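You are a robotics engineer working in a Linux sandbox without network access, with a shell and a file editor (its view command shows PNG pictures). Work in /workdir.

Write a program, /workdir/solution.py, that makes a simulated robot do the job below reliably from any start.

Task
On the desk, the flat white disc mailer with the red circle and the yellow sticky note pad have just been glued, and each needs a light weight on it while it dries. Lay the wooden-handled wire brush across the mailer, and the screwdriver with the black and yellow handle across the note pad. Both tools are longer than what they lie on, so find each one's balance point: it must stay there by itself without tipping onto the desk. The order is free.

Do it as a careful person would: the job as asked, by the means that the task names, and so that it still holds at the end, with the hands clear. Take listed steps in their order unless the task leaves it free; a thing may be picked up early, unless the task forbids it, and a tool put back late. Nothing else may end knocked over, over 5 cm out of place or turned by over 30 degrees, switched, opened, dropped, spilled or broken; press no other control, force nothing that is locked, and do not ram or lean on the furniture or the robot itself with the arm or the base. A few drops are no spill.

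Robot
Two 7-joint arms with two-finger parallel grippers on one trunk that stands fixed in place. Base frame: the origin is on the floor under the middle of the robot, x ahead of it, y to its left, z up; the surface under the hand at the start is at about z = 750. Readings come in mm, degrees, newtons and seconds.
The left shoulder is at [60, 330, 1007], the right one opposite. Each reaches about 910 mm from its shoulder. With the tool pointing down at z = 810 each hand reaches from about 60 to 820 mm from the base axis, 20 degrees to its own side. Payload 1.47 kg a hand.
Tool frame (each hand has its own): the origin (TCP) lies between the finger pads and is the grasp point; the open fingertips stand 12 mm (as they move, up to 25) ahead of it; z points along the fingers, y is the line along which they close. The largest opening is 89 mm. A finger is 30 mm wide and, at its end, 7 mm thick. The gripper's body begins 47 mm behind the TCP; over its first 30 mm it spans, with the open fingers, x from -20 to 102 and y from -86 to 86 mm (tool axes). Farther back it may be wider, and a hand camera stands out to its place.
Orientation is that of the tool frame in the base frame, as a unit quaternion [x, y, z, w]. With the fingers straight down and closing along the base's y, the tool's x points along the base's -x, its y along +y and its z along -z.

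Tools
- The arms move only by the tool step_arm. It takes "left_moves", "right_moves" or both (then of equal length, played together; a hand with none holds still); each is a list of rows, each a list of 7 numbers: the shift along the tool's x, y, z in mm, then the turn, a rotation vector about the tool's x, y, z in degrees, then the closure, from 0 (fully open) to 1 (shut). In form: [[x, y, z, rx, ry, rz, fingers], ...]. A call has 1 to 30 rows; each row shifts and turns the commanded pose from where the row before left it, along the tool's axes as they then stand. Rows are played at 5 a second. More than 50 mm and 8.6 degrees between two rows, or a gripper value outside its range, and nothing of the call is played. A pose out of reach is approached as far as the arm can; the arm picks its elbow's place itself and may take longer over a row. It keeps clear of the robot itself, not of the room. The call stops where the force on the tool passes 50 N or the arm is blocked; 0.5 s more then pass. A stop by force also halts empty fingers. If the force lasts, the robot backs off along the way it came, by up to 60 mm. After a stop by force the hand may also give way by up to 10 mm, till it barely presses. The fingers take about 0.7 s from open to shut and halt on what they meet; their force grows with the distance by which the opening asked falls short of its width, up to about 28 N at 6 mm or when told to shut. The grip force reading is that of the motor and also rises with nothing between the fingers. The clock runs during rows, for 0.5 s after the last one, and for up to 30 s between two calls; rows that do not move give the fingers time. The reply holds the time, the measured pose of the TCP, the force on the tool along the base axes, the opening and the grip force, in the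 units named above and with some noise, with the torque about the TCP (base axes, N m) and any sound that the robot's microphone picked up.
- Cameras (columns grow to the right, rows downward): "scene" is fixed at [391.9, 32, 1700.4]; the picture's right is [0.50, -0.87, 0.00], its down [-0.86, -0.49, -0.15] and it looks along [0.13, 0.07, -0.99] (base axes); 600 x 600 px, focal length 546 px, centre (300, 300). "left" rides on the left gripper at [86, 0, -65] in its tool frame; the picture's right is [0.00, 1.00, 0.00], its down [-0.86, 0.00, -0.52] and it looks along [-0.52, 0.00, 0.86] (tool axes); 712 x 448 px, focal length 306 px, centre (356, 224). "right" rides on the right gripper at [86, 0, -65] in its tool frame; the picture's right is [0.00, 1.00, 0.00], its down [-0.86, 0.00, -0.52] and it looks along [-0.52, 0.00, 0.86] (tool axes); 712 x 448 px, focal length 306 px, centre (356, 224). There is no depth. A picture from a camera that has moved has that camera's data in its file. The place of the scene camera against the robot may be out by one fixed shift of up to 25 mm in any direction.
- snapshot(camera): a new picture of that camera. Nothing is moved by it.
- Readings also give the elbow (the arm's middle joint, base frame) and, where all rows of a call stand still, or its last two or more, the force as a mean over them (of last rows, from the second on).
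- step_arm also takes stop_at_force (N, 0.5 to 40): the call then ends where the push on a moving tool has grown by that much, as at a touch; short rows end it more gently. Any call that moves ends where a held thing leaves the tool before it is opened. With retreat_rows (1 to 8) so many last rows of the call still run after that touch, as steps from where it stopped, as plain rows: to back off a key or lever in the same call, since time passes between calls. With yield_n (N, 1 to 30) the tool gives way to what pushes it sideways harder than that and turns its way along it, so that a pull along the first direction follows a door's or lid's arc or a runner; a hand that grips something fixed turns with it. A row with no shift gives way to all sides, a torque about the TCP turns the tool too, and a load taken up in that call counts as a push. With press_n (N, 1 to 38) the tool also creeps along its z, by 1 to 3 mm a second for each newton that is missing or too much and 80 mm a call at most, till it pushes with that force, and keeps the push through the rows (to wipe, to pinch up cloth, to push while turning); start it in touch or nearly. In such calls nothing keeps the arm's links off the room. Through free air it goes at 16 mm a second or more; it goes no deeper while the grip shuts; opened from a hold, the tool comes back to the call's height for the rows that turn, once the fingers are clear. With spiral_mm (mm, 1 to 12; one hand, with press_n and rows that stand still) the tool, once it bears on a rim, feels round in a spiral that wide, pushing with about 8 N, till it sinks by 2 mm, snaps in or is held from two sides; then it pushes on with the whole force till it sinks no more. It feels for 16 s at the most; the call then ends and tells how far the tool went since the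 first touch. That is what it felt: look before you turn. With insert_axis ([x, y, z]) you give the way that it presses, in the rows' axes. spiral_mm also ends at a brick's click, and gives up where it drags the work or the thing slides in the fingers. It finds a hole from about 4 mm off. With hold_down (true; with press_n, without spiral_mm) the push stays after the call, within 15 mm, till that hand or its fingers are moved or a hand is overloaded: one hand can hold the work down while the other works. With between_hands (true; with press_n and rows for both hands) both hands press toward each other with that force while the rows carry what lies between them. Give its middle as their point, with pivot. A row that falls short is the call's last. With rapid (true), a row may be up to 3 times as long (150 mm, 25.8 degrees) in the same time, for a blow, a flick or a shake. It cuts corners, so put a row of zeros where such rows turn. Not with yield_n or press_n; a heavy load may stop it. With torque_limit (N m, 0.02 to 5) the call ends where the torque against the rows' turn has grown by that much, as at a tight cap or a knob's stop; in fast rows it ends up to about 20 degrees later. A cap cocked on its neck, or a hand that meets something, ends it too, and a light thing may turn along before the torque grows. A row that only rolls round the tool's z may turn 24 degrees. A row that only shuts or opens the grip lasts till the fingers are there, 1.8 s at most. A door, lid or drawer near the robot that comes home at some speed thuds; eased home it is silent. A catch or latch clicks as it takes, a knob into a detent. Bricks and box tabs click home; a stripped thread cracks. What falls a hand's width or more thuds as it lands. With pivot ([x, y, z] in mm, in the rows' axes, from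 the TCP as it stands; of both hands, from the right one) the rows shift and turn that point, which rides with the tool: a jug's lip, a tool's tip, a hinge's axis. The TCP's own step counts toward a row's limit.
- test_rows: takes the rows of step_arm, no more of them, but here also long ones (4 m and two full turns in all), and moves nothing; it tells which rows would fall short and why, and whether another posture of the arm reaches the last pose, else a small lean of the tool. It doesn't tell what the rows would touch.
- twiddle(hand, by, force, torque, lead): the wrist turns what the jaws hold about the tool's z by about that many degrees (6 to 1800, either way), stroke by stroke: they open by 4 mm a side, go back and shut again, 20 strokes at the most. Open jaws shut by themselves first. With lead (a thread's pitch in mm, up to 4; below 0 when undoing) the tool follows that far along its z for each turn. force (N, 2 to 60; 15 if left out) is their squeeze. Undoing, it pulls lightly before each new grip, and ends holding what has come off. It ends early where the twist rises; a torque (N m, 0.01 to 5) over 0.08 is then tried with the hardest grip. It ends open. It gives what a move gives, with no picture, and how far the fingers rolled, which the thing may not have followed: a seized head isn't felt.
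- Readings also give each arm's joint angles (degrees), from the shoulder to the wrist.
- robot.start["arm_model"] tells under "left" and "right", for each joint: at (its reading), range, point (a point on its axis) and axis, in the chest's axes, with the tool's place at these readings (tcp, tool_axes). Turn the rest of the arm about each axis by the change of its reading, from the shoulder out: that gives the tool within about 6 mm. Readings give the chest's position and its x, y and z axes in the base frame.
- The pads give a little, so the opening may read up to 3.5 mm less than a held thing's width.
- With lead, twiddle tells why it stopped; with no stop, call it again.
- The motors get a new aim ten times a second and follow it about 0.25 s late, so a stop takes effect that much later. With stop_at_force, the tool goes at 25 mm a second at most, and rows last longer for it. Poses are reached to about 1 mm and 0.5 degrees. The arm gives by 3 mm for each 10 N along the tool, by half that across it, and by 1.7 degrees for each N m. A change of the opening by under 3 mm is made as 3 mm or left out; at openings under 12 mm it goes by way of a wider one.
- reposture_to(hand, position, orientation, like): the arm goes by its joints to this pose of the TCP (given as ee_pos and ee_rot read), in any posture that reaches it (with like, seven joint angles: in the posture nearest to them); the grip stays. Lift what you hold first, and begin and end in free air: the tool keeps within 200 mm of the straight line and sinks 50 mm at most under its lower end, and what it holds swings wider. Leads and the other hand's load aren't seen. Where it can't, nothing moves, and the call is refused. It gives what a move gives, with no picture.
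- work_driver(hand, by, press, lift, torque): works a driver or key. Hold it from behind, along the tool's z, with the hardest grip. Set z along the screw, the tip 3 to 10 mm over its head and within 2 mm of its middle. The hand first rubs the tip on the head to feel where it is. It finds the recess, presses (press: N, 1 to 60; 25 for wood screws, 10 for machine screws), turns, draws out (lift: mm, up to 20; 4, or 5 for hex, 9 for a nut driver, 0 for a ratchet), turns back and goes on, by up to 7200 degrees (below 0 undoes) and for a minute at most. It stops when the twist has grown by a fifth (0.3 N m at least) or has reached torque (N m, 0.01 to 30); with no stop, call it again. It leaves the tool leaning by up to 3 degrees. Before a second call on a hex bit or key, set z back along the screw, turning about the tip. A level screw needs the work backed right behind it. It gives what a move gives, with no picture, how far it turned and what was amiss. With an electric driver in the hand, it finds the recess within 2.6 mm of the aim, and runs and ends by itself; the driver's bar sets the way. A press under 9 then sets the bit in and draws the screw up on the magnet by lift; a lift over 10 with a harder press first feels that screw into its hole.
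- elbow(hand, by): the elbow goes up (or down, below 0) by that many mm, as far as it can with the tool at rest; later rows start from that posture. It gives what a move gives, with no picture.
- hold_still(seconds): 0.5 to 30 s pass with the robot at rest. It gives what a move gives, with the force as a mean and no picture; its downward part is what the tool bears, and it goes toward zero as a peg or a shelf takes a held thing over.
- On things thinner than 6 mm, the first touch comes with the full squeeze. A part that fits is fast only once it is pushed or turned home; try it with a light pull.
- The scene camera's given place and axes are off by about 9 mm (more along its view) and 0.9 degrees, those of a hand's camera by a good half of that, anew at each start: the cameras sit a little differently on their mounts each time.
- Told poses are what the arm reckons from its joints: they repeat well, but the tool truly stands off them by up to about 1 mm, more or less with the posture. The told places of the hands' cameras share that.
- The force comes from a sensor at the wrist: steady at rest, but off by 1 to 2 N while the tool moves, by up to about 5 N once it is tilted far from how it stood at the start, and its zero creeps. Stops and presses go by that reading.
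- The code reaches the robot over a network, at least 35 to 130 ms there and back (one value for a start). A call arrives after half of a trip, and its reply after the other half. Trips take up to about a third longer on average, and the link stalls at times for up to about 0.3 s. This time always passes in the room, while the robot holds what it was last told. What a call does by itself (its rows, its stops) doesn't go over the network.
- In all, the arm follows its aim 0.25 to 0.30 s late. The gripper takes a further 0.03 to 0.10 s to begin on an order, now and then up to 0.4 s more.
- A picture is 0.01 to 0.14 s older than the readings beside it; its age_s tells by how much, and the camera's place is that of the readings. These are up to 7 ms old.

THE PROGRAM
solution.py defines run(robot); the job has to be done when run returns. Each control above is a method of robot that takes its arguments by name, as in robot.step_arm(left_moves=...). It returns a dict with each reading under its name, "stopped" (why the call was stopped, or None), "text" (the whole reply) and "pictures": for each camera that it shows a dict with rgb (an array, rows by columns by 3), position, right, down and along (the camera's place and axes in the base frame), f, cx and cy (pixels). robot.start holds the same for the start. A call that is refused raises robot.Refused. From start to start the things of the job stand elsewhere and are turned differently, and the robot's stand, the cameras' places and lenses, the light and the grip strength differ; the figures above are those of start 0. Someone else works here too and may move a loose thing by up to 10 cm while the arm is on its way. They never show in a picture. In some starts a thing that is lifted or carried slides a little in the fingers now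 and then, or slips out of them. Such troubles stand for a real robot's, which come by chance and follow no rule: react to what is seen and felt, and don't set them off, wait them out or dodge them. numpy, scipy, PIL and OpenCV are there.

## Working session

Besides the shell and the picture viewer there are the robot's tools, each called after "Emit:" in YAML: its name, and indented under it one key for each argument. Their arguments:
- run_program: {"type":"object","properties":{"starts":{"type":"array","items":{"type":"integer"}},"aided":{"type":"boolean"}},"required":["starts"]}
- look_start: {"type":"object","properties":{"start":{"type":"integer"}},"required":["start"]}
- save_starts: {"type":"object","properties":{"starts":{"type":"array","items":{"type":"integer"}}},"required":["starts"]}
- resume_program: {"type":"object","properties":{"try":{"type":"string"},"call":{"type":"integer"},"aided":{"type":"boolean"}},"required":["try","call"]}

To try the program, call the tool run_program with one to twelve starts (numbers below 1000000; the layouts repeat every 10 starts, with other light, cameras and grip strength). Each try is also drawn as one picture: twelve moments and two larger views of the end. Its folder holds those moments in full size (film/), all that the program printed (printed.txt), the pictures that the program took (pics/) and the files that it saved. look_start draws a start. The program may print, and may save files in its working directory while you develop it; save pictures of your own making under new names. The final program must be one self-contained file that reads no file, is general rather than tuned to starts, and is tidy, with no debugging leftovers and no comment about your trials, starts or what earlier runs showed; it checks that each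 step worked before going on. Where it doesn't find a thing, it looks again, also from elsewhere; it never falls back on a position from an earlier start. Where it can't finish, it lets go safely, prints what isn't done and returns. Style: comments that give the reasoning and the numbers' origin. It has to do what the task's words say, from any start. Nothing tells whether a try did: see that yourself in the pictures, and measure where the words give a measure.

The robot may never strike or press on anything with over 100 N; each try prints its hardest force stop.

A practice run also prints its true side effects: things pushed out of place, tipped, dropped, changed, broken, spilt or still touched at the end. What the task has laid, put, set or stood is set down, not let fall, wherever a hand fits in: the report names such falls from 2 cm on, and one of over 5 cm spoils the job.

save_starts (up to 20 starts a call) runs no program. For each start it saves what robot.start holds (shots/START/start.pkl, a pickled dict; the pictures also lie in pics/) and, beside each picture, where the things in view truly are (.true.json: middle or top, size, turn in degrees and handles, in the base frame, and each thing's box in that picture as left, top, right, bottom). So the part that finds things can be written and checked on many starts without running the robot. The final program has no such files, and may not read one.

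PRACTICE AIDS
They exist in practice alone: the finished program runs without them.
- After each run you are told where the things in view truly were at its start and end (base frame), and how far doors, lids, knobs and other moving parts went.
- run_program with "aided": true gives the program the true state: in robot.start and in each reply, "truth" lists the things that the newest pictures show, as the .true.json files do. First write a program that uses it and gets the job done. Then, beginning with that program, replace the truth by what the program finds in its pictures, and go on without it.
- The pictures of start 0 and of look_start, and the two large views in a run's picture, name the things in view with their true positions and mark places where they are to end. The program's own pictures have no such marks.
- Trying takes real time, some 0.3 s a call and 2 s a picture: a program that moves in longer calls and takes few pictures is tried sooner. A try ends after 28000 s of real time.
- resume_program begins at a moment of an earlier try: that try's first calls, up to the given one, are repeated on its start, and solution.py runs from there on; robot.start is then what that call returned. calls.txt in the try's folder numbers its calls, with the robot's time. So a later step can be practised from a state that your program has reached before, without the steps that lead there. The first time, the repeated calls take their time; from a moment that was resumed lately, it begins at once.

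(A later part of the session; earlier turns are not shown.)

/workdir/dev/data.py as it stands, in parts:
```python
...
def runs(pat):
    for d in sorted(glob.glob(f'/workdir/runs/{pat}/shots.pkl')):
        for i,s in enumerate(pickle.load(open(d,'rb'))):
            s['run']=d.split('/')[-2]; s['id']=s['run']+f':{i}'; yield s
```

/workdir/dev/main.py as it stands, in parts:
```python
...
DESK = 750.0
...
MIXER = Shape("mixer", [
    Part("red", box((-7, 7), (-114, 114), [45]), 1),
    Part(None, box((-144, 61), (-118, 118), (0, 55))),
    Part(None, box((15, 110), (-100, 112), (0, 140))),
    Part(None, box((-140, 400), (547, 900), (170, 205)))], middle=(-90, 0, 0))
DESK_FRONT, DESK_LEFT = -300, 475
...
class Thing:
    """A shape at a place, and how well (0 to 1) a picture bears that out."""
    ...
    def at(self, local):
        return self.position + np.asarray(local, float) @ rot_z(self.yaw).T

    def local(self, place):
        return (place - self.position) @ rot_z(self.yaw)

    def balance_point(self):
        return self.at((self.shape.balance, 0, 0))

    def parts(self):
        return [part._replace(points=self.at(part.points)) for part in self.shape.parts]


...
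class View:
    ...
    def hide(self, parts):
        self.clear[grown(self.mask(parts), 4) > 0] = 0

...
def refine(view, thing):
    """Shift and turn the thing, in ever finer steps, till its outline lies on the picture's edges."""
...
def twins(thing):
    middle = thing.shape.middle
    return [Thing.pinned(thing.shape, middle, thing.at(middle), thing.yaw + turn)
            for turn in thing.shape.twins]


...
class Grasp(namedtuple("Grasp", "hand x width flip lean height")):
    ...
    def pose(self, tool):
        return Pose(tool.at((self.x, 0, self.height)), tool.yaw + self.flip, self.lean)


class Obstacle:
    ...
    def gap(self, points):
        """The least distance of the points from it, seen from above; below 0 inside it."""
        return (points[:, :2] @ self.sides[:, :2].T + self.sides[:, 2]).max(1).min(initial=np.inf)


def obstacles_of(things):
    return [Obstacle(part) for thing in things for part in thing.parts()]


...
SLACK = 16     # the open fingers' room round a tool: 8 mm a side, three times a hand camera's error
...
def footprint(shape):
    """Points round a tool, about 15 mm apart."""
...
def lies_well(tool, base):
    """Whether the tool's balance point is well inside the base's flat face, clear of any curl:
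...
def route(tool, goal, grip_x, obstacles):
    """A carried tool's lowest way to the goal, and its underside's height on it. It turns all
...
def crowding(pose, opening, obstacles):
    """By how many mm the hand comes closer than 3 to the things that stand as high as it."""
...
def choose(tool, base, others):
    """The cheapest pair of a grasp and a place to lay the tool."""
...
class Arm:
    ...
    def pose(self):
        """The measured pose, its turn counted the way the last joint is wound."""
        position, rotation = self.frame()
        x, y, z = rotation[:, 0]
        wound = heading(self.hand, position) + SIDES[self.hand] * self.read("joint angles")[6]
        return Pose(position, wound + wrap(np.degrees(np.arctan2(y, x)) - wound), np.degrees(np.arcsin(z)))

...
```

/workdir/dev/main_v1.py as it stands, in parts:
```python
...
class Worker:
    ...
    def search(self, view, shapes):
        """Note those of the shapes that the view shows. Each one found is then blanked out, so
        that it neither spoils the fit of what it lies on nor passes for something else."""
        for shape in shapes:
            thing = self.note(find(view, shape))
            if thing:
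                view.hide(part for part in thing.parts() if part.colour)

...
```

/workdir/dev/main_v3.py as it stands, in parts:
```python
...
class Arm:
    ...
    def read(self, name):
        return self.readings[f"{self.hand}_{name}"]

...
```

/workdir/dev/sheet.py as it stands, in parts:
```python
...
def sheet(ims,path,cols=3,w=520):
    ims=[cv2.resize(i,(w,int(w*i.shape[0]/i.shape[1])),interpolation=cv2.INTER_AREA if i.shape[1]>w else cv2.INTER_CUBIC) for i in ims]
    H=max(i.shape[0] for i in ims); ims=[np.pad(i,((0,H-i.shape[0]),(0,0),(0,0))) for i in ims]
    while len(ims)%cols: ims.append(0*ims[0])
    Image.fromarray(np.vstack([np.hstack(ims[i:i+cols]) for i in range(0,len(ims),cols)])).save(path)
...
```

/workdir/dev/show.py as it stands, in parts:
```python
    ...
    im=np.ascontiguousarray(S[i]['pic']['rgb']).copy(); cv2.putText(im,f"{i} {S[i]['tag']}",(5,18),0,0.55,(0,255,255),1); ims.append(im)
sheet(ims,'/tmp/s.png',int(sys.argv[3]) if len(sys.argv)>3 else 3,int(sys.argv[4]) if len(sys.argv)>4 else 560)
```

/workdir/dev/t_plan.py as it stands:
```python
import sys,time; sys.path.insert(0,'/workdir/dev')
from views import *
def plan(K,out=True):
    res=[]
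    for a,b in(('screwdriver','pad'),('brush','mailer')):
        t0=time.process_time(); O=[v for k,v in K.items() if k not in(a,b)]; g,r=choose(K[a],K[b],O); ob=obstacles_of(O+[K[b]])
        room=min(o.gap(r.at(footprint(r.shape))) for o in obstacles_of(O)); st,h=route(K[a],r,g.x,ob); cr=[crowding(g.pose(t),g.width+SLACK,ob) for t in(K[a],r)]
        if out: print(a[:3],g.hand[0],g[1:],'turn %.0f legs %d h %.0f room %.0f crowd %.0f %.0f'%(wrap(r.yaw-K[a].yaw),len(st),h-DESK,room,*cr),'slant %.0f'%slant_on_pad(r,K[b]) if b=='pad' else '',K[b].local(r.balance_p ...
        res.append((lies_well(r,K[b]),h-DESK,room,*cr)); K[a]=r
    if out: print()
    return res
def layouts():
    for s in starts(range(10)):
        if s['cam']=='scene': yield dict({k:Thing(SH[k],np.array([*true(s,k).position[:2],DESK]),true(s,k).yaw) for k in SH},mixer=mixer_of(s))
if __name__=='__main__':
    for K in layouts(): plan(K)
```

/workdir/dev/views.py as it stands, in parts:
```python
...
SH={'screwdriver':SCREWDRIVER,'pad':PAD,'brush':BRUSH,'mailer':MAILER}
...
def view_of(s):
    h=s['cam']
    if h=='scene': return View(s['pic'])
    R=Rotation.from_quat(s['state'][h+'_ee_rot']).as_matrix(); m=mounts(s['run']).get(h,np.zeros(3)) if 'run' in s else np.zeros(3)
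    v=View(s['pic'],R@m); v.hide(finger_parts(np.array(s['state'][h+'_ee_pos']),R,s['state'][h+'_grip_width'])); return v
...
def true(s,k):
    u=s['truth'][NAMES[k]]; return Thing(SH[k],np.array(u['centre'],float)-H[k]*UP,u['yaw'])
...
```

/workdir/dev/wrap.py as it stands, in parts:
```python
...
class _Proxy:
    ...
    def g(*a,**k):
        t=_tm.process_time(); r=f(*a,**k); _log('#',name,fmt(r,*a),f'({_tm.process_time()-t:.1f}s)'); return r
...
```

Emit:
run_program:
  starts: [15,13,17,18,21,26,29,32]
  aided: true

```text
start 15: the program ran to its end; ended at 173 s after 108 calls; force stops 0; side effects: none; picture: runs/011_start15/film.png
truly, at the start (base frame, mm): flat screwdriver middle [339.0, 66.0, 765.0], turned -70.0 degrees; sticky note pad middle [428.0, -96.0, 753.0], turned 98.0 degrees; wire brush middle [624.0, 147.0, 770.0], turned -6.0 degrees; disc mailer middle [597.0, -41.0, 756.0], turned 97.0 degrees; audio mixer mic level knob middle [483.0, -180.0, 788.0], turned to 0.0 degrees (shut 0.0, open 270.0); audio mixer mic pan knob middle [508.0, -180.0, 791.0], turned to 135.0 degrees (shut 0.0, open 270.0); remote control power key middle [614.0, 373.0, 976.0], slid to -0.0 (shut 0.0, open 3.0); audio mixer mic bass knob middle [533.0, -180.0, 794.0], turned to 135.0 degrees (shut 0.0, open 270.0); audio mixer guest level knob middle [483.0, -218.0, 788.0], turned to 0.0 degrees (shut 0.0, open 270.0); audio mixer guest pan knob middle [508.0, -218.0, 791.0], turned to 135.0 degrees (shut 0.0, open 270.0); audio mixer mic treble knob middle [559.0, -180.0, 797.0], turned to 135.0 degrees (shut 0.0, open 270.0); audio mixer guest bass knob middle [533.0, -218.0, 794.0], turned to 135.0 degrees (shut 0.0, open 270.0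); audio mixer deck level knob middle [483.0, -256.0, 788.0], turned to 0.0 degrees (shut 0.0, open 270.0); audio mixer guest treble knob middle [559.0, -218.0, 797.0], turned to 135.0 degrees (shut 0.0, open 270.0); audio mixer mic gain knob middle [584.0, -180.0, 800.0], turned to 0.0 degrees (shut 0.0, open 270.0); audio mixer deck pan knob middle [508.0, -256.0, 791.0], turned to 135.0 degrees (shut 0.0, open 270.0)
truly, at the end (base frame, mm): flat screwdriver middle [417.0, -115.0, 771.0], turned -87.0 degrees; sticky note pad middle [429.0, -96.0, 753.0], turned 97.0 degrees; wire brush middle [565.0, -29.0, 782.0], turned -20.0 degrees; disc mailer middle [597.0, -41.0, 756.0], turned 97.0 degrees; remote control power key middle [614.0, 373.0, 976.0], slid to -0.0 (shut 0.0, open 3.0); audio mixer main fader middle [509.0, -372.0, 792.0], slid to 30.0 (shut 0.0, open 60.0); audio mixer computer level knob middle [483.0, -294.0, 788.0], turned to 135.0 degrees (shut 0.0, open 270.0); remote control input key middle [651.0, 366.0, 976.0], slid to -0.0 (shut 0.0, open 3.0); audio mixer computer pan knob middle [508.0, -294.0, 791.0], turned to 135.0 degrees (shut 0.0, open 270.0); audio mixer deck level knob middle [483.0, -256.0, 788.0], turned to 0.0 degrees (shut 0.0, open 270.0); audio mixer computer bass knob middle [533.0, -294.0, 794.0], turned to 135.0 degrees (shut 0.0, open 270.0); audio mixer deck pan knob middle [508.0, -256.0, 791.0], turned to 135.0 degrees (shut 0.0, open 270.0); audio mixer phones knob middle [579.0, -372.0, 799.0], turned to 0.0 degrees (shut 0.0, open 270.0); audio mixer guest level knob middle [483.0, -218.0, 788.0], turned to 0.0 degrees (shut 0.0, open 270.0); audio mixer computer treble knob middle [559.0, -294.0, 797.0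], turned to 135.0 degrees (shut 0.0, open 270.0); remote control louder key middle [685.0, 360.0, 976.0], slid to -0.0 (shut 0.0, open 3.0)
truly, parts that move: audio mixer mic level knob turns from 0 (shut) to 270 (open) degrees: 0 at the start, 0 to 0 on the way, 0 at the end; audio mixer mic pan knob turns from 0 (shut) to 270 (open) degrees: 135 at the start, 135 to 135 on the way, 135 at the end; remote control power key slides from 0 (shut) to 3 (open) mm: -0 at the start, -0 to -0 on the way, -0 at the end; audio mixer mic bass knob turns from 0 (shut) to 270 (open) degrees: 135 at the start, 135 to 135 on the way, 135 at the end; audio mixer guest level knob turns from 0 (shut) to 270 (open) degrees: 0 at the start, 0 to 0 on the way, 0 at the end; audio mixer guest pan knob turns from 0 (shut) to 270 (open) degrees: 135 at the start, 135 to 135 on the way, 135 at the end; audio mixer mic treble knob turns from 0 (shut) to 270 (open) degrees: 135 at the start, 135 to 135 on the way, 135 at the end; audio mixer guest bass knob turns from 0 (shut) to 270 (open) degrees: 135 at the start, 135 to 135 on the way, 135 at the end
Done: the screwdriver across the note pad.
Done: the wire brush across the disc mailer.

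start 13: the program ran to its end; ended at 253 s after 153 calls; force stops 0; side effects: none; picture: runs/011_start13/film.png
truly, at the start (base frame, mm): flat screwdriver middle [387.0, 106.0, 765.0], turned 91.0 degrees; sticky note pad middle [351.0, -159.0, 753.0], turned -34.0 degrees; wire brush middle [629.0, 202.0, 770.0], turned 11.0 degrees; disc mailer middle [521.0, 54.0, 756.0], turned -174.0 degrees; audio mixer mic level knob middle [483.0, -130.0, 788.0], turned to 0.0 degrees (shut 0.0, open 270.0); audio mixer mic pan knob middle [508.0, -130.0, 791.0], turned to 135.0 degrees (shut 0.0, open 270.0); audio mixer guest level knob middle [483.0, -168.0, 788.0], turned to 0.0 degrees (shut 0.0, open 270.0); audio mixer mic bass knob middle [533.0, -130.0, 794.0], turned to 135.0 degrees (shut 0.0, open 270.0); audio mixer guest pan knob middle [508.0, -168.0, 791.0], turned to 135.0 degrees (shut 0.0, open 270.0); audio mixer guest bass knob middle [533.0, -168.0, 794.0], turned to 135.0 degrees (shut 0.0, open 270.0); audio mixer mic treble knob middle [559.0, -130.0, 797.0], turned to 135.0 degrees (shut 0.0, open 270.0); audio mixer deck level knob middle [483.0, -206.0, 788.0], turned to 0.0 degrees (shut 0.0, open 270.0); audio mixer deck pan knob middle [508.0, -206.0, 791.0], turned to 135.0 degrees (shut 0.0, open 270.0); audio mixer guest treble knob middle [559.0, -168.0, 797.0], turned to 135.0 degrees (shut 0.0, open 270.0); audio mixer deck bass knob middle [533.0, -206.0, 794.0], turned to 135.0 degrees (shut 0.0, open 270.0); audio mixer mic gain knob middle [584.0, -130.0, 800.0], turned to 0.0 degrees (shut 0.0, open 270.0)
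truly, at the end (base frame, mm): flat screwdriver middle [345.0, -141.0, 771.0], turned 151.0 degrees; sticky note pad middle [351.0, -159.0, 753.0], turned -34.0 degrees; wire brush middle [488.0, 49.0, 782.0], turned 10.0 degrees; disc mailer middle [521.0, 54.0, 756.0], turned -174.0 degrees; remote control power key middle [614.0, 423.0, 976.0], slid to -0.0 (shut 0.0, open 3.0); remote control input key middle [651.0, 416.0, 976.0], slid to -0.0 (shut 0.0, open 3.0); audio mixer main fader middle [509.0, -322.0, 792.0], slid to 30.0 (shut 0.0, open 60.0); audio mixer computer level knob middle [483.0, -244.0, 788.0], turned to 135.0 degrees (shut 0.0, open 270.0); remote control louder key middle [685.0, 410.0, 976.0], slid to -0.0 (shut 0.0, open 3.0); audio mixer computer pan knob middle [508.0, -244.0, 791.0], turned to 135.0 degrees (shut 0.0, open 270.0); remote control middle [685.0, 410.0, 963.0], turned 80.0 degrees; audio mixer phones knob middle [579.0, -322.0, 799.0], turned to 0.0 degrees (shut 0.0, open 270.0); audio mixer deck level knob middle [483.0, -206.0, 788.0], turned to 0.0 degrees (shut 0.0, open 270.0); audio mixer computer bass knob middle [533.0, -244.0, 794.0], turned to 135.0 degrees (shut 0.0, open 270.0); audio mixer deck pan knob middle [508.0, -206.0, 791.0], turned to 135.0 degrees (shut 0.0, open 270.0); audio mixer phantom key middle [582.0, -287.0, 796.0], slid to -0.0 (shut 0.0, open 3.0)
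truly, parts that move: audio mixer mic level knob turns from 0 (shut) to 270 (open) degrees: 0 at the start, 0 to 0 on the way, 0 at the end; audio mixer mic pan knob turns from 0 (shut) to 270 (open) degrees: 135 at the start, 135 to 135 on the way, 135 at the end; audio mixer guest level knob turns from 0 (shut) to 270 (open) degrees: 0 at the start, 0 to 0 on the way, 0 at the end; audio mixer mic bass knob turns from 0 (shut) to 270 (open) degrees: 135 at the start, 135 to 135 on the way, 135 at the end; audio mixer guest pan knob turns from 0 (shut) to 270 (open) degrees: 135 at the start, 135 to 135 on the way, 135 at the end; audio mixer guest bass knob turns from 0 (shut) to 270 (open) degrees: 135 at the start, 135 to 135 on the way, 135 at the end; audio mixer mic treble knob turns from 0 (shut) to 270 (open) degrees: 135 at the start, 135 to 135 on the way, 135 at the end; audio mixer deck level knob turns from 0 (shut) to 270 (open) degrees: 0 at the start, 0 to 0 on the way, 0 at the end
Setback: the screwdriver slid in the fingers.
Setback: the wire brush slid in the fingers.
Done: the screwdriver across the note pad.
Done: the wire brush across the disc mailer.

start 17: the program ran to its end; ended at 245 s after 144 calls; force stops 0; side effects: none; picture: runs/011_start17/film.png
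truly, at the start (base frame, mm): flat screwdriver middle [470.0, 30.0, 765.0], turned 90.0 degrees; sticky note pad middle [461.0, -188.0, 753.0], turned 143.0 degrees; wire brush middle [706.0, 94.0, 770.0], turned -9.0 degrees; disc mailer middle [622.0, -32.0, 756.0], turned 180.0 degrees; remote control power key middle [714.0, 373.0, 976.0], slid to -0.0 (shut 0.0, open 3.0); remote control input key middle [751.0, 366.0, 976.0], slid to -0.0 (shut 0.0, open 3.0); audio mixer mic level knob middle [583.0, -180.0, 788.0], turned to 0.0 degrees (shut 0.0, open 270.0); audio mixer guest level knob middle [583.0, -218.0, 788.0], turned to 0.0 degrees (shut 0.0, open 270.0); audio mixer deck level knob middle [583.0, -256.0, 788.0], turned to 0.0 degrees (shut 0.0, open 270.0); audio mixer mic pan knob middle [608.0, -180.0, 791.0], turned to 135.0 degrees (shut 0.0, open 270.0); audio mixer guest pan knob middle [608.0, -218.0, 791.0], turned to 135.0 degrees (shut 0.0, open 270.0); remote control middle [785.0, 360.0, 963.0], turned 80.0 degrees; audio mixer deck pan knob middle [608.0, -256.0, 791.0], turned to 135.0 degrees (shut 0.0, open 270.0); audio mixer computer level knob middle [583.0, -294.0, 788.0], turned to 135.0 degrees (shut 0.0, open 270.0); audio mixer mic bass knob middle [633.0, -180.0, 794.0], turned to 135.0 degrees (shut 0.0, open 270.0); audio mixer guest bass knob middle [633.0, -218.0, 794.0], turned to 135.0 degrees (shut 0.0, open 270.0)
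truly, at the end (base frame, mm): flat screwdriver middle [441.0, -186.0, 771.0], turned 129.0 degrees; sticky note pad middle [461.0, -188.0, 753.0], turned 143.0 degrees; wire brush middle [588.0, -25.0, 782.0], turned -10.0 degrees; disc mailer middle [622.0, -32.0, 756.0], turned 180.0 degrees; audio mixer main fader middle [609.0, -372.0, 792.0], slid to 30.0 (shut 0.0, open 60.0); audio mixer computer level knob middle [583.0, -294.0, 788.0], turned to 135.0 degrees (shut 0.0, open 270.0)
truly, parts that move: remote control power key slides from 0 (shut) to 3 (open) mm: -0 at the start, -0 to -0 on the way, -0 at the end; remote control input key slides from 0 (shut) to 3 (open) mm: -0 at the start, -0 to -0 on the way, -0 at the end; audio mixer mic level knob turns from 0 (shut) to 270 (open) degrees: 0 at the start, 0 to 0 on the way, 0 at the end; audio mixer guest level knob turns from 0 (shut) to 270 (open) degrees: 0 at the start, 0 to 0 on the way, 0 at the end; audio mixer deck level knob turns from 0 (shut) to 270 (open) degrees: 0 at the start, 0 to 0 on the way, 0 at the end; audio mixer mic pan knob turns from 0 (shut) to 270 (open) degrees: 135 at the start, 135 to 135 on the way, 135 at the end; audio mixer guest pan knob turns from 0 (shut) to 270 (open) degrees: 135 at the start, 135 to 135 on the way, 135 at the end; audio mixer deck pan knob turns from 0 (shut) to 270 (open) degrees: 135 at the start, 135 to 135 on the way, 135 at the end
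Setback: the wire brush slid in the fingers.
Setback: the wire brush slid in the fingers.
Done: the screwdriver across the note pad.
Done: the wire brush across the disc mailer.

start 18: the program ran to its end; ended at 194 s after 121 calls; force stops 0; side effects: none; picture: runs/011_start18/film.png
truly, at the start (base frame, mm): flat screwdriver middle [405.0, -58.0, 765.0], turned -82.0 degrees; sticky note pad middle [387.0, -350.0, 753.0], turned 23.0 degrees; wire brush middle [616.0, 156.0, 770.0], turned 0.0 degrees; disc mailer middle [588.0, -15.0, 756.0], turned -158.0 degrees; audio mixer guest level knob middle [533.0, -218.0, 788.0], turned to 0.0 degrees (shut 0.0, open 270.0); audio mixer deck level knob middle [533.0, -256.0, 788.0], turned to 0.0 degrees (shut 0.0, open 270.0); audio mixer mic level knob middle [533.0, -180.0, 788.0], turned to 0.0 degrees (shut 0.0, open 270.0); audio mixer computer level knob middle [533.0, -294.0, 788.0], turned to 135.0 degrees (shut 0.0, open 270.0); audio mixer guest pan knob middle [558.0, -218.0, 791.0], turned to 135.0 degrees (shut 0.0, open 270.0); audio mixer deck pan knob middle [558.0, -256.0, 791.0], turned to 135.0 degrees (shut 0.0, open 270.0); audio mixer mic pan knob middle [558.0, -180.0, 791.0], turned to 135.0 degrees (shut 0.0, open 270.0); audio mixer computer pan knob middle [558.0, -294.0, 791.0], turned to 135.0 degrees (shut 0.0, open 270.0); audio mixer guest bass knob middle [583.0, -218.0, 794.0], turned to 135.0 degrees (shut 0.0, open 270.0); audio mixer deck bass knob middle [583.0, -256.0, 794.0], turned to 135.0 degrees (shut 0.0, open 270.0); audio mixer mic bass knob middle [583.0, -180.0, 794.0], turned to 135.0 degrees (shut 0.0, open 270.0); audio mixer computer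 bass knob middle [583.0, -294.0, 794.0], turned to 135.0 degrees (shut 0.0, open 270.0)
truly, at the end (base frame, mm): flat screwdriver middle [370.0, -351.0, 771.0], turned -141.0 degrees; sticky note pad middle [387.0, -350.0, 753.0], turned 23.0 degrees; wire brush middle [556.0, -14.0, 782.0], turned 0.0 degrees; disc mailer middle [588.0, -15.0, 756.0], turned -158.0 degrees; audio mixer main fader middle [559.0, -372.0, 792.0], slid to 30.0 (shut 0.0, open 60.0); audio mixer computer level knob middle [533.0, -294.0, 788.0], turned to 135.0 degrees (shut 0.0, open 270.0); audio mixer computer pan knob middle [558.0, -294.0, 791.0], turned to 135.0 degrees (shut 0.0, open 270.0); audio mixer deck level knob middle [533.0, -256.0, 788.0], turned to 0.0 degrees (shut 0.0, open 270.0); audio mixer computer bass knob middle [583.0, -294.0, 794.0], turned to 135.0 degrees (shut 0.0, open 270.0); audio mixer deck pan knob middle [558.0, -256.0, 791.0], turned to 135.0 degrees (shut 0.0, open 270.0)
truly, parts that move: audio mixer guest level knob turns from 0 (shut) to 270 (open) degrees: 0 at the start, 0 to 0 on the way, 0 at the end; audio mixer deck level knob turns from 0 (shut) to 270 (open) degrees: 0 at the start, 0 to 0 on the way, 0 at the end; audio mixer mic level knob turns from 0 (shut) to 270 (open) degrees: 0 at the start, 0 to 0 on the way, 0 at the end; audio mixer computer level knob turns from 0 (shut) to 270 (open) degrees: 135 at the start, 135 to 135 on the way, 135 at the end; audio mixer guest pan knob turns from 0 (shut) to 270 (open) degrees: 135 at the start, 135 to 135 on the way, 135 at the end; audio mixer deck pan knob turns from 0 (shut) to 270 (open) degrees: 135 at the start, 135 to 135 on the way, 135 at the end; audio mixer mic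 pan knob turns from 0 (shut) to 270 (open) degrees: 135 at the start, 135 to 135 on the way, 135 at the end; audio mixer computer pan knob turns from 0 (shut) to 270 (open) degrees: 135 at the start, 135 to 135 on the way, 135 at the end
Setback: the wire brush slid in the fingers.
Done: the screwdriver across the note pad.
Done: the wire brush across the disc mailer.

start 21: the program ran to its end; ended at 155 s after 100 calls; force stops 0; side effects: none; picture: runs/011_start21/film.png
truly, at the start (base frame, mm): flat screwdriver middle [389.0, 116.0, 765.0], turned 81.0 degrees; sticky note pad middle [400.0, -300.0, 753.0], turned 73.0 degrees; wire brush middle [506.0, 99.0, 770.0], turned -114.0 degrees; disc mailer middle [697.0, -8.0, 756.0], turned 11.0 degrees; audio mixer deck level knob middle [533.0, -256.0, 788.0], turned to 0.0 degrees (shut 0.0, open 270.0); audio mixer computer level knob middle [533.0, -294.0, 788.0], turned to 135.0 degrees (shut 0.0, open 270.0); audio mixer deck pan knob middle [558.0, -256.0, 791.0], turned to 135.0 degrees (shut 0.0, open 270.0); audio mixer computer pan knob middle [558.0, -294.0, 791.0], turned to 135.0 degrees (shut 0.0, open 270.0); audio mixer guest level knob middle [533.0, -218.0, 788.0], turned to 0.0 degrees (shut 0.0, open 270.0); audio mixer deck bass knob middle [583.0, -256.0, 794.0], turned to 135.0 degrees (shut 0.0, open 270.0); audio mixer guest pan knob middle [558.0, -218.0, 791.0], turned to 135.0 degrees (shut 0.0, open 270.0); audio mixer computer bass knob middle [583.0, -294.0, 794.0], turned to 135.0 degrees (shut 0.0, open 270.0); audio mixer guest bass knob middle [583.0, -218.0, 794.0], turned to 135.0 degrees (shut 0.0, open 270.0); audio mixer deck treble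 knob middle [609.0, -256.0, 797.0], turned to 135.0 degrees (shut 0.0, open 270.0); audio mixer computer treble knob middle [609.0, -294.0, 797.0], turned to 135.0 degrees (shut 0.0, open 270.0); audio mixer mic level knob middle [533.0, -180.0, 788.0], turned to 0.0 degrees (shut 0.0, open 270.0)
truly, at the end (base frame, mm): flat screwdriver middle [392.0, -278.0, 771.0], turned 68.0 degrees; sticky note pad middle [401.0, -300.0, 753.0], turned 73.0 degrees; wire brush middle [710.0, 26.0, 782.0], turned -110.0 degrees; disc mailer middle [697.0, -8.0, 756.0], turned 11.0 degrees; remote control power key middle [664.0, 373.0, 976.0], slid to -0.0 (shut 0.0, open 3.0); audio mixer main fader middle [559.0, -372.0, 792.0], slid to 30.0 (shut 0.0, open 60.0); audio mixer computer level knob middle [533.0, -294.0, 788.0], turned to 135.0 degrees (shut 0.0, open 270.0); audio mixer computer pan knob middle [558.0, -294.0, 791.0], turned to 135.0 degrees (shut 0.0, open 270.0); audio mixer deck level knob middle [533.0, -256.0, 788.0], turned to 0.0 degrees (shut 0.0, open 270.0); remote control input key middle [701.0, 366.0, 976.0], slid to -0.0 (shut 0.0, open 3.0); audio mixer computer bass knob middle [583.0, -294.0, 794.0], turned to 135.0 degrees (shut 0.0, open 270.0); audio mixer deck pan knob middle [558.0, -256.0, 791.0], turned to 135.0 degrees (shut 0.0, open 270.0)
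truly, parts that move: audio mixer deck level knob turns from 0 (shut) to 270 (open) degrees: 0 at the start, 0 to 0 on the way, 0 at the end; audio mixer computer level knob turns from 0 (shut) to 270 (open) degrees: 135 at the start, 135 to 135 on the way, 135 at the end; audio mixer deck pan knob turns from 0 (shut) to 270 (open) degrees: 135 at the start, 135 to 135 on the way, 135 at the end; audio mixer computer pan knob turns from 0 (shut) to 270 (open) degrees: 135 at the start, 135 to 135 on the way, 135 at the end; audio mixer guest level knob turns from 0 (shut) to 270 (open) degrees: 0 at the start, 0 to 0 on the way, 0 at the end; audio mixer deck bass knob turns from 0 (shut) to 270 (open) degrees: 135 at the start, 135 to 135 on the way, 135 at the end; audio mixer guest pan knob turns from 0 (shut) to 270 (open) degrees: 135 at the start, 135 to 135 on the way, 135 at the end; audio mixer computer bass knob turns from 0 (shut) to 270 (open) degrees: 135 at the start, 135 to 135 on the way, 135 at the end
Done: the screwdriver across the note pad.
Done: the wire brush across the disc mailer.

start 26: the program ran to its end; ended at 178 s after 112 calls; force stops 0; side effects: none; picture: runs/011_start26/film.png
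truly, at the start (base frame, mm): flat screwdriver middle [396.0, -21.0, 765.0], turned 79.0 degrees; sticky note pad middle [446.0, -320.0, 753.0], turned -62.0 degrees; wire brush middle [719.0, 117.0, 770.0], turned -179.0 degrees; disc mailer middle [599.0, -67.0, 756.0], turned 36.0 degrees; remote control power key middle [664.0, 323.0, 976.0], slid to -0.0 (shut 0.0, open 3.0); remote control input key middle [701.0, 316.0, 976.0], slid to -0.0 (shut 0.0, open 3.0); audio mixer guest level knob middle [533.0, -268.0, 788.0], turned to 0.0 degrees (shut 0.0, open 270.0); audio mixer deck level knob middle [533.0, -306.0, 788.0], turned to 0.0 degrees (shut 0.0, open 270.0); audio mixer mic level knob middle [533.0, -230.0, 788.0], turned to 0.0 degrees (shut 0.0, open 270.0); audio mixer computer level knob middle [533.0, -344.0, 788.0], turned to 135.0 degrees (shut 0.0, open 270.0); audio mixer guest pan knob middle [558.0, -268.0, 791.0], turned to 135.0 degrees (shut 0.0, open 270.0); audio mixer deck pan knob middle [558.0, -306.0, 791.0], turned to 135.0 degrees (shut 0.0, open 270.0); remote control louder key middle [735.0, 310.0, 976.0], slid to -0.0 (shut 0.0, open 3.0); audio mixer mic pan knob middle [558.0, -230.0, 791.0], turned to 135.0 degrees (shut 0.0, open 270.0); remote control middle [735.0, 310.0, 963.0], turned 80.0 degrees; audio mixer computer pan knob middle [558.0, -344.0, 791.0], turned to 135.0 degrees (shut 0.0, open 270.0)
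truly, at the end (base frame, mm): flat screwdriver middle [462.0, -329.0, 771.0], turned -77.0 degrees; sticky note pad middle [446.0, -320.0, 753.0], turned -62.0 degrees; wire brush middle [635.0, -68.0, 782.0], turned -180.0 degrees; disc mailer middle [599.0, -67.0, 756.0], turned 36.0 degrees; audio mixer computer level knob middle [533.0, -344.0, 788.0], turned to 135.0 degrees (shut 0.0, open 270.0); audio mixer main fader middle [559.0, -422.0, 792.0], slid to 30.0 (shut 0.0, open 60.0); audio mixer deck level knob middle [533.0, -306.0, 788.0], turned to 0.0 degrees (shut 0.0, open 270.0); audio mixer computer pan knob middle [558.0, -344.0, 791.0], turned to 135.0 degrees (shut 0.0, open 270.0); remote control power key middle [664.0, 323.0, 976.0], slid to -0.0 (shut 0.0, open 3.0); audio mixer deck pan knob middle [558.0, -306.0, 791.0], turned to 135.0 degrees (shut 0.0, open 270.0); audio mixer guest level knob middle [533.0, -268.0, 788.0], turned to 0.0 degrees (shut 0.0, open 270.0); audio mixer computer bass knob middle [583.0, -344.0, 794.0], turned to 135.0 degrees (shut 0.0, open 270.0); audio mixer guest pan knob middle [558.0, -268.0, 791.0], turned to 135.0 degrees (shut 0.0, open 270.0); audio mixer deck bass knob middle [583.0, -306.0, 794.0], turned to 135.0 degrees (shut 0.0, open 270.0); audio mixer mic level knob middle [533.0, -230.0, 788.0], turned to 0.0 degrees (shut 0.0, open 270.0); audio mixer computer treble knob middle [609.0, -344.0, 797.0], turned to 135.0 degrees (shut 0.0, open 270.0)
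truly, parts that move: remote control power key slides from 0 (shut) to 3 (open) mm: -0 at the start, -0 to -0 on the way, -0 at the end; remote control input key slides from 0 (shut) to 3 (open) mm: -0 at the start, -0 to -0 on the way, -0 at the end; audio mixer guest level knob turns from 0 (shut) to 270 (open) degrees: 0 at the start, 0 to 0 on the way, 0 at the end; audio mixer deck level knob turns from 0 (shut) to 270 (open) degrees: 0 at the start, 0 to 0 on the way, 0 at the end; audio mixer mic level knob turns from 0 (shut) to 270 (open) degrees: 0 at the start, 0 to 0 on the way, 0 at the end; audio mixer computer level knob turns from 0 (shut) to 270 (open) degrees: 135 at the start, 135 to 135 on the way, 135 at the end; audio mixer guest pan knob turns from 0 (shut) to 270 (open) degrees: 135 at the start, 135 to 135 on the way, 135 at the end; audio mixer deck pan knob turns from 0 (shut) to 270 (open) degrees: 135 at the start, 135 to 135 on the way, 135 at the end
Done: the screwdriver across the note pad.
Done: the wire brush across the disc mailer.

start 29: the program ran to its end; ended at 174 s after 104 calls; force stops 0; side effects: none; picture: runs/011_start29/film.png
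truly, at the start (base frame, mm): flat screwdriver middle [420.0, 30.0, 765.0], turned 90.0 degrees; sticky note pad middle [437.0, -184.0, 753.0], turned -26.0 degrees; wire brush middle [729.0, 125.0, 770.0], turned -179.0 degrees; disc mailer middle [643.0, -13.0, 756.0], turned 149.0 degrees; audio mixer mic level knob middle [533.0, -180.0, 788.0], turned to 0.0 degrees (shut 0.0, open 270.0); audio mixer guest level knob middle [533.0, -218.0, 788.0], turned to 0.0 degrees (shut 0.0, open 270.0); audio mixer mic pan knob middle [558.0, -180.0, 791.0], turned to 135.0 degrees (shut 0.0, open 270.0); audio mixer deck level knob middle [533.0, -256.0, 788.0], turned to 0.0 degrees (shut 0.0, open 270.0); audio mixer guest pan knob middle [558.0, -218.0, 791.0], turned to 135.0 degrees (shut 0.0, open 270.0); audio mixer mic bass knob middle [583.0, -180.0, 794.0], turned to 135.0 degrees (shut 0.0, open 270.0); audio mixer deck pan knob middle [558.0, -256.0, 791.0], turned to 135.0 degrees (shut 0.0, open 270.0); audio mixer guest bass knob middle [583.0, -218.0, 794.0], turned to 135.0 degrees (shut 0.0, open 270.0); audio mixer computer level knob middle [533.0, -294.0, 788.0], turned to 135.0 degrees (shut 0.0, open 270.0); audio mixer deck bass knob middle [583.0, -256.0, 794.0], turned to 135.0 degrees (shut 0.0, open 270.0); audio mixer mic treble knob middle [609.0, -180.0, 797.0], turned to 135.0 degrees (shut 0.0, open 270.0); audio mixer computer pan knob middle [558.0, -294.0, 791.0], turned to 135.0 degrees (shut 0.0, open 270.0)
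truly, at the end (base frame, mm): flat screwdriver middle [450.0, -186.0, 771.0], turned -66.0 degrees; sticky note pad middle [436.0, -184.0, 753.0], turned -26.0 degrees; wire brush middle [680.0, -15.0, 782.0], turned 180.0 degrees; disc mailer middle [643.0, -13.0, 756.0], turned 149.0 degrees; audio mixer main fader middle [559.0, -372.0, 792.0], slid to 30.0 (shut 0.0, open 60.0); audio mixer computer level knob middle [533.0, -294.0, 788.0], turned to 135.0 degrees (shut 0.0, open 270.0); audio mixer computer pan knob middle [558.0, -294.0, 791.0], turned to 135.0 degrees (shut 0.0, open 270.0); audio mixer deck level knob middle [533.0, -256.0, 788.0], turned to 0.0 degrees (shut 0.0, open 270.0); audio mixer computer bass knob middle [583.0, -294.0, 794.0], turned to 135.0 degrees (shut 0.0, open 270.0); audio mixer deck pan knob middle [558.0, -256.0, 791.0], turned to 135.0 degrees (shut 0.0, open 270.0)
truly, parts that move: audio mixer mic level knob turns from 0 (shut) to 270 (open) degrees: 0 at the start, 0 to 0 on the way, 0 at the end; audio mixer guest level knob turns from 0 (shut) to 270 (open) degrees: 0 at the start, 0 to 0 on the way, 0 at the end; audio mixer mic pan knob turns from 0 (shut) to 270 (open) degrees: 135 at the start, 135 to 135 on the way, 135 at the end; audio mixer deck level knob turns from 0 (shut) to 270 (open) degrees: 0 at the start, 0 to 0 on the way, 0 at the end; audio mixer guest pan knob turns from 0 (shut) to 270 (open) degrees: 135 at the start, 135 to 135 on the way, 135 at the end; audio mixer mic bass knob turns from 0 (shut) to 270 (open) degrees: 135 at the start, 135 to 135 on the way, 135 at the end; audio mixer deck pan knob turns from 0 (shut) to 270 (open) degrees: 135 at the start, 135 to 135 on the way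, 135 at the end; audio mixer guest bass knob turns from 0 (shut) to 270 (open) degrees: 135 at the start, 135 to 135 on the way, 135 at the end
Done: the screwdriver across the note pad.
Done: the wire brush across the disc mailer.

start 32: the program ran to its end; ended at 157 s after 98 calls; force stops 0; side effects: none; picture: runs/011_start32/film.png
truly, at the start (base frame, mm): flat screwdriver middle [483.0, 131.0, 765.0], turned -173.0 degrees; sticky note pad middle [469.0, -189.0, 753.0], turned -74.0 degrees; wire brush middle [803.0, 134.0, 770.0], turned -9.0 degrees; disc mailer middle [689.0, -41.0, 756.0], turned 108.0 degrees; audio mixer mic level knob middle [583.0, -180.0, 788.0], turned to 0.0 degrees (shut 0.0, open 270.0); audio mixer guest level knob middle [583.0, -218.0, 788.0], turned to 0.0 degrees (shut 0.0, open 270.0); audio mixer mic pan knob middle [608.0, -180.0, 791.0], turned to 135.0 degrees (shut 0.0, open 270.0); audio mixer guest pan knob middle [608.0, -218.0, 791.0], turned to 135.0 degrees (shut 0.0, open 270.0); audio mixer deck level knob middle [583.0, -256.0, 788.0], turned to 0.0 degrees (shut 0.0, open 270.0); audio mixer mic bass knob middle [633.0, -180.0, 794.0], turned to 135.0 degrees (shut 0.0, open 270.0); audio mixer deck pan knob middle [608.0, -256.0, 791.0], turned to 135.0 degrees (shut 0.0, open 270.0); audio mixer guest bass knob middle [633.0, -218.0, 794.0], turned to 135.0 degrees (shut 0.0, open 270.0); audio mixer computer level knob middle [583.0, -294.0, 788.0], turned to 135.0 degrees (shut 0.0, open 270.0); audio mixer mic treble knob middle [659.0, -180.0, 797.0], turned to 135.0 degrees (shut 0.0, open 270.0); audio mixer deck bass knob middle [633.0, -256.0, 794.0], turned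 to 135.0 degrees (shut 0.0, open 270.0); audio mixer guest treble knob middle [659.0, -218.0, 797.0], turned to 135.0 degrees (shut 0.0, open 270.0)
truly, at the end (base frame, mm): flat screwdriver middle [473.0, -172.0, 771.0], turned 120.0 degrees; sticky note pad middle [469.0, -189.0, 753.0], turned -74.0 degrees; wire brush middle [664.0, -36.0, 782.0], turned -10.0 degrees; disc mailer middle [689.0, -41.0, 756.0], turned 108.0 degrees; audio mixer main fader middle [609.0, -372.0, 792.0], slid to 30.0 (shut 0.0, open 60.0); audio mixer computer level knob middle [583.0, -294.0, 788.0], turned to 135.0 degrees (shut 0.0, open 270.0)
truly, parts that move: audio mixer mic level knob turns from 0 (shut) to 270 (open) degrees: 0 at the start, 0 to 0 on the way, 0 at the end; audio mixer guest level knob turns from 0 (shut) to 270 (open) degrees: 0 at the start, 0 to 0 on the way, 0 at the end; audio mixer mic pan knob turns from 0 (shut) to 270 (open) degrees: 135 at the start, 135 to 135 on the way, 135 at the end; audio mixer guest pan knob turns from 0 (shut) to 270 (open) degrees: 135 at the start, 135 to 135 on the way, 135 at the end; audio mixer deck level knob turns from 0 (shut) to 270 (open) degrees: 0 at the start, 0 to 0 on the way, 0 at the end; audio mixer mic bass knob turns from 0 (shut) to 270 (open) degrees: 135 at the start, 135 to 135 on the way, 135 at the end; audio mixer deck pan knob turns from 0 (shut) to 270 (open) degrees: 135 at the start, 135 to 135 on the way, 135 at the end; audio mixer guest bass knob turns from 0 (shut) to 270 (open) degrees: 135 at the start, 135 to 135 on the way, 135 at the end
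Done: the screwdriver across the note pad.
Done: the wire brush across the disc mailer.
```

```bash
cd /workdir; python3 dev/carry.py '011*' | cut -c1-260; cat > dev/weak.py <<'E'
"""Weak or wrong finds and mover events in aided runs."""
import sys,glob,re,numpy as np
for d in sorted(glob.glob(f'/workdir/runs/{sys.argv[1]}')):
    L=open(d+'/log.txt').read().split('\n'); out=[]; snap=last=''
    for l in L:
        if l.startswith('  snap'): snap=l.split()[1]+':'+l.split()[3].split('/look')[0]
        elif l.startswith('    '): last=l.split()[2]
        elif l.startswith('# find') and 'bring' not in snap:
            m=re.search(r's=([\d.]+)(?: ERR \[(.*?)\] (\S+))?',l); nm=l.split()[2]
            if 'None' in l: out.append(f'{snap} {nm} None'); continue
            e=np.linalg.norm(np.array((m[2] or '0').split(),float)); a=abs(float(m[3] or 0)); a=a if nm!='note' or 'curl' in l else abs((a+45)%90-45)
            if float(m[1])<0.29 or e>(24 if 'scene' in snap else 5) or a>3.5: out.append(f'{snap} {nm} s={m[1]} e={e:.0f} a={a:.0f}')
        elif l.startswith('# TRUTH') and not last.startswith(('bring','take_hold/grip','get_free')):
            v=[np.array(x.replace(',',' ').split(),float) for x in re.findall(r'\[(.*?)\]',l)]
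            if np.linalg.norm(v[1]-v[0])>4: out.append(f'MOVED {l.split()[3]} {(v[1]-v[0]).round()} after {last}')
        elif l.startswith('# lies_well') and 'verify' in snap: out.append(' '.join(l.split()[2:-2]))
    print(d.split('/')[-1],'curl',sum('snap' in l and 'find_curl' in l for l in L),'|','; '.join(out)[:500])
E
python3 dev/weak.py '011*'
```

```text
011_start13  <z15 t0>
  59.4 ('left', -42, 33, 180, 0, 29) w33.3 <z31 t0>. <z15 t0> 13/14 [get_free touch z46 w29.1] [get_free touch z45 w29.1]
  108.0 ('left', -42, 33, 180, 0, 29) w32.8 <z31 t1>........... <z21 t1> [bring touch z35 w32.8]
  172.8 ('left', 35, 30, 0, 0, 29) w29.6 20/20 [get_free touch z50 w30.1] [get_free touch z50 w30.1]
  213.9 ('left', 35, 30, 0, 0, 29) w29.6 <z42 t0>.......... <z32 t0> [bring touch z41 w29.6]
011_start15  <z15 t1>
  60.0 ('left', -42, 33, 0, 0, 29) w33.2 <z34 t1>........... <z21 t1> [bring touch z34 w33.2]
  129.7 ('left', 35, 30, 0, 0, 29) w29.6 <z41 t0>... <z36 t0> 4/4 <z41 t0> 4/4 4/4 4/4 4/4 4/4 5/5 <z32 t0> [bring touch z46 w29.6] [bring touch z46 w29.6]
011_start17  <z15 t0>
  55.1 ('left', -42, 33, 180, 0, 29) w33.2 <z43 t0>........... <z21 t0> [bring touch z35 w33.2]
  121.9 ('left', 35, 30, 0, 8, 29) w29.6 23/23 [get_free touch z51 w29.9] [get_free touch z51 w29.9]
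  165.4 ('left', 35, 30, 0, 8, 29) w29.6 <z41 t0>.. <z20 t0> 23/23 [get_free touch z52 w29.9] [get_free touch z52 w29.9]
  211.7 ('left', 35, 30, 0, 8, 29) w29.6 <z42 t0>....... <z32 t0> [bring touch z41 w29.6]
011_start18  <z15 t1>
  48.1 ('right', -42, 33, 180, 0, 29) w33.1 <z33 t1>........ <z30 t5>.... <z22 t6> [bring touch z35 w32.4] <z21 t0>
  114.8 ('left', 35, 30, 0, 0, 29) w29.6 <z42 t0>. <z20 t0> 24/24 [get_free touch z52 w30.0] [get_free touch z52 w30.0]
  159.7 ('left', 35, 30, 0, 0, 29) w29.6 <z42 t1>........ <z32 t0> [bring touch z41 w29.6]
011_start21 
  50.1 ('right', -42, 33, 0, 0, 29) w33.2. <z31 t4>.......... <z22 t5> [bring touch z35 w32.5] <z21 t0>
  113.6 ('right', 35, 30, 180, 8, 29) w29.5 <z43 t0>....... <z38 t0> 6/6 <z43 t0> 7/7 <z32 t0> [bring touch z46 w29.5] [bring touch z45 w29.5]
011_start26  <z15 t1>
  57.1 ('right', -42, 33, 0, 0, 29) w33.3 <z37 t1>............. <z34 t2>.... <z21 t2> [bring touch z37 w33.3]
  137.1 ('left', 35, 30, 180, 0, 29) w29.4 <z42 t1>.......... <z32 t0> [bring touch z42 w29.4]
011_start29  <z15 t1>
  60.6 ('right', -42, 33, 0, 0, 29) w33.3 <z38 t0>............. <z22 t1> [bring touch z35 w33.3]
  135.9 ('left', 35, 30, 180, 0, 29) w29.7 <z43 t0>. 2/1 2/1 2/1 2/1.. 2/2 <z32 t0> [bring touch z41 w29.7]
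011_start32  <z15 t1>
  50.2 ('left', -42, 33, 180, 0, 29) w33.1 <z31 t1>.. <z30 t6>....... <z22 t7> [bring touch z35 w31.9] <z21 t0>
  114.6 ('left', -25, 21, 0, 16, 29) w19.7 <z40 t3> 5/3 <z46 t3> 5/3 6/2 5/3 4/4 4/4 5/6 6/2 5/3 4/4 <z36 t2> [bring touch z47 w19.7] <z32 t0>
011_start13 curl 3 | MOVED screwdriver [ -3. -87.   0.] after inspect/look_down/move; True [-3.2 12.9 6.; True [-3.1 -1.1 12.
011_start15 curl 1 | True [-4.9 14. 6.; MOVED brush [-50.  -5.   0.] after inspect/look_down/move; True [-1. -3.
011_start17 curl 1 | MOVED screwdriver [ 32. -60.   0.] after inspect/look_down/move; True [ 3.3 13.2 6.; True [-1.7 -0.3 12.
011_start18 curl 1 | True [-3.3 9.6 6.; True [-4.8 0.5 12.
011_start21 curl 1 | True [ 5. 14.8 6.; True [-0.4 -1.4 12.
011_start26 curl 1 | True [ 3.3 12.7 6.; True [-1.2 0.6 12.
011_start29 curl 1 | True [ 3.9 13.4 6.; True [-0.2 0.3 12.
011_start32 curl 1 | 4:survey/scene screwdriver s=0.37 e=30 a=0; 4:survey/scene wire s=0.66 e=37 a=1; 4:survey/scene disc s=0.67 e=28 a=1; True [-3.3 12.1 6.; 20:survey/scene wire s=0.66 e=37 a=1; 20:survey/scene disc s=0.67 e=28 a=1; True [ -5.3 -10.4 12.; 36:survey/scene wire s=0.47 e=29 a=1; 36:survey/scene disc s=0.66 e=28 a=0
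```

```bash
cd /workdir; cat > dev/t_rand.py <<'E'
"""The planner on random layouts like the ten that are known."""
import sys; sys.path.insert(0,'/workdir/dev')
from t_plan import *
from multiprocessing import Pool
NOM={'screwdriver':(-110,230),'pad':(-110,-30),'brush':(110,310),'mailer':(80,160)}
def layout(seed):
    r=np.random.default_rng(seed); knob=np.array([r.choice([483,533,583]),r.choice([-130,-180,-230]),DESK]); mx=Thing(MIXER,knob+(122,-97,0),0)
    while True:
        K={'mixer':mx}
        for k in ('mailer','pad','brush','screwdriver'):
            for _ in range(200):
                t=Thing(SH[k],knob+(*(NOM[k]+r.uniform(-140,140,2)),0),r.uniform(-180,180)); P=t.at(footprint(t.shape)); L=mx.local(P)
                if L[:,0].min()>DESK_FRONT-5 and L[:,1].max()<DESK_LEFT+35 and np.hypot(*t.position[:2])<830 and min(o.gap(P) for o in obstacles_of(K.values()) if o.bottom<800)>12: K[k]=t; break
            else: break
        else: return K
def one(seed):
    K=layout(seed); out=[]
    for a,b in(('screwdriver','pad'),('brush','mailer')):
        for go in range(4):
            O=[v for k,v in K.items() if k not in(a,b)]
            try: g,r=choose(K[a],K[b],O)
            except Trouble as e: out.append(f'{a[:3]} UNREACH'); break
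            ob=obstacles_of(O+[K[b]]); rim=footprint(r.shape); gaps={k:min(o.gap(r.at(rim)) for o in obstacles_of([v]) if o.bottom<800) for k,v in K.items() if k not in(a,b)}; w=min(gaps,key=gaps.get)
            legs,h=route(K[a],r,g.x,ob); cr=[crowding(g.pose(t),g.width+SLACK,ob) for t in(K[a],r)]
            mid=max(crowding(g.pose(replace(s,position=np.array([*s.position[:2],h]))),g.width,ob) for l in legs for s in l)
            edge=min(K['mixer'].local(s.balance_point())[0]-DESK_FRONT for l in legs for s in l)
            if h>DESK+50 or gaps[w]<6 or max(cr)>2 or mid>2 or go or edge<10: out.append(f'{a[:3]}{go} h{h-DESK:.0f} {w[:3]}{gaps[w]:.0f} cr{cr[0]:.0f}/{mid:.0f}/{cr[1]:.0f} e{edge:.0f}')
            K[a]=r
            if lies_well(r,K[b]): break
        else: out.append('NEVER')
    return seed,out
if __name__=='__main__':
    with Pool(2) as P: R=P.map(one,range(int(sys.argv[1])))
    print('; '.join(f'{s}: '+','.join(o) for s,o in R if o))
E
time python3 dev/t_rand.py 150; cat > dev/t_curl.py <<'E'
import sys; sys.path.insert(0,'/workdir/dev')
from views import *
R={}
for s in runs('0[01]*'):
    if 'find_curl' not in s['tag'] or not s['truth']: continue
    v=view_of(s); t=true(s,'pad'); t.position[2]=DESK; v.hide(true(s,'screwdriver').parts()); t=refine(v,t); sc=[refine(v,w).score for w in twins(t)]
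    R.setdefault(s['run'][1:].replace('_start',':'),[]).append(round(100*(sc[0]-max(sc[1:]))))
print(' '.join(f'{k}{v[:4]}' for k,v in R.items()).replace(', ',','))
E
python3 dev/t_curl.py
```

```text
2: bru UNREACH; 10: scr0 h22 mix20 cr2/0/0 e52; 16: scr0 h28 mix15 cr0/0/4 e89; 17: scr0 h28 mai16 cr3/0/0 e99; 20: scr0 h65 mix54 cr0/0/0 e68; 22: scr0 h65 mix5 cr0/0/0 e45,bru UNREACH; 23: bru0 h22 mix209 cr4/0/0 e155; 25: scr0 h65 mix33 cr0/0/0 e109; 26: scr0 h65 mix21 cr0/0/0 e55; 27: scr0 h65 mix38 cr0/0/0 e42; 30: bru0 h22 pad220 cr14/0/0 e222; 39: bru0 h22 scr51 cr7/0/0 e280; 45: bru UNREACH; 53: scr0 h65 mix-2 cr0/0/0 e17; 54: scr0 h28 mai5 cr0/0/0 e58; 56: scr0 h65 mix23 cr0/0/0 e68; 59: bru UNREACH; 61: scr0 h50 bru18 cr4/0/0 e31; 62: bru0 h22 pad90 cr13/0/0 e327; 66: bru UNREACH; 67: scr0 h28 mix4 cr0/0/0 e96; 76: scr0 h16 mix18 cr10/0/0 e66; 77: scr0 h50 mix18 cr18/0/0 e43; 79: scr0 h28 mix24 cr14/0/0 e53; 81: scr0 h65 mix20 cr0/0/0 e53; 87: scr0 h65 mix15 cr0/0/0 e57,bru0 h22 mix149 cr4/0/0 e186; 88: scr0 h46 mix4 cr0/0/0 e74; 92: scr0 h22 mai39 cr12/0/0 e34; 103: scr0 h65 mix17 cr0/0/0 e72; 107: scr0 h65 mix17 cr0/0/0 e75; 111: scr0 h28 mix40 cr0/9/0 e34; 114: scr0 h46 mix56 cr6/39/0 e61; 115: scr0 h65 mix16 cr0/0/0 e91; 117: scr0 h22 mix62 cr10/0/0 e58; 126: scr0 h65 mix25 cr0/0/0 e73; 132: scr0 h50 mix8 cr0/0/4 e112; 133: scr0 h65 mix-3 cr0/0/0 e83; 134: scr0 h65 mix-3 cr0/0/0 e90; 140: scr0 h17 mix6 cr0/0/0 e27; 141: bru UNREACH; 145: bru0 h22 pad101 cr10/0/0 e156; 147: scr0 h65 mix-8 cr0/0/4 e71
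06:0[13] 06:1[12] 07:2[12] 07:3[6,17] 07:4[10] 07:5[15] 07:6[19,5] 07:7[19] 07:8[7] 07:9[11] 09:11[11,9] 09:12[17] 09:13[6,18,6] 09:14[10] 09:15[13,11] 09:16[20] 09:19[8] 09:20[12] 10:12[17] 10:13[6,6,6] 10:15[13] 10:2[17] 10:20[11,13] 10:4[10,10] 11:13[6,17,6] 11:15[15] 11:17[19] 11:18[7] 11:21[9] 11:26[20] 11:29[8] 11:32[17]
real	1m6.644s
user	2m9.431s
sys	0m0.506s
```

```bash
cd /workdir; cat > /tmp/a.py <<'E'
import sys; sys.path.insert(0,'/workdir/dev')
from t_rand import *
ims=[]
for seed in (2,22,45,59,66,141,20,25,26,53,147,114,111,77,79):
    K=layout(seed); im=np.full((380,380,3),255,np.uint8); px=lambda P:np.int32(np.c_[190-(P[:,1]+70)*0.42,380-(P[:,0]-150)*0.42])
    def draw(t,c,w=-1):
        for p in t.parts(): cv2.drawContours(im,[cv2.convexHull(px(p.points))],0,c,w)
    mx=K['mixer']; cv2.polylines(im,[px(mx.at([(DESK_FRONT,-500,0),(DESK_FRONT,DESK_LEFT,0),(400,DESK_LEFT,0)]))],False,(0,0,0))
    for k,c in dict(mixer=(170,170,170),mailer=(255,190,190),pad=(230,230,0),brush=(170,110,40),screwdriver=(0,0,0)).items(): draw(K[k],c)
    cv2.polylines(im,[px(K['pad'].at([(-38,-38,0),(38,-38,0)]))],False,(255,0,0),2)
    O=[K[k] for k in('mixer','mailer','brush')]; g,r=choose(K['screwdriver'],K['pad'],O); legs,h=route(K['screwdriver'],r,g.x,obstacles_of(O+[K['pad']]))
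    for l in legs:
        for s in l[::2]: cv2.polylines(im,[px(s.at([(-107,0,0),(107,0,0)]))],False,(120,160,255))
    draw(r,(0,0,255),1); cv2.putText(im,f"{seed} h{h-DESK:.0f} b{K['brush'].position[:2].round()} m{K['mailer'].position[:2].round()}",(3,14),0,0.45,(0,120,0)); ims.append(im)
sheet(ims,'/tmp/s.png',5,380)
E
python3 /tmp/a.py
```

```text
(no output)
```

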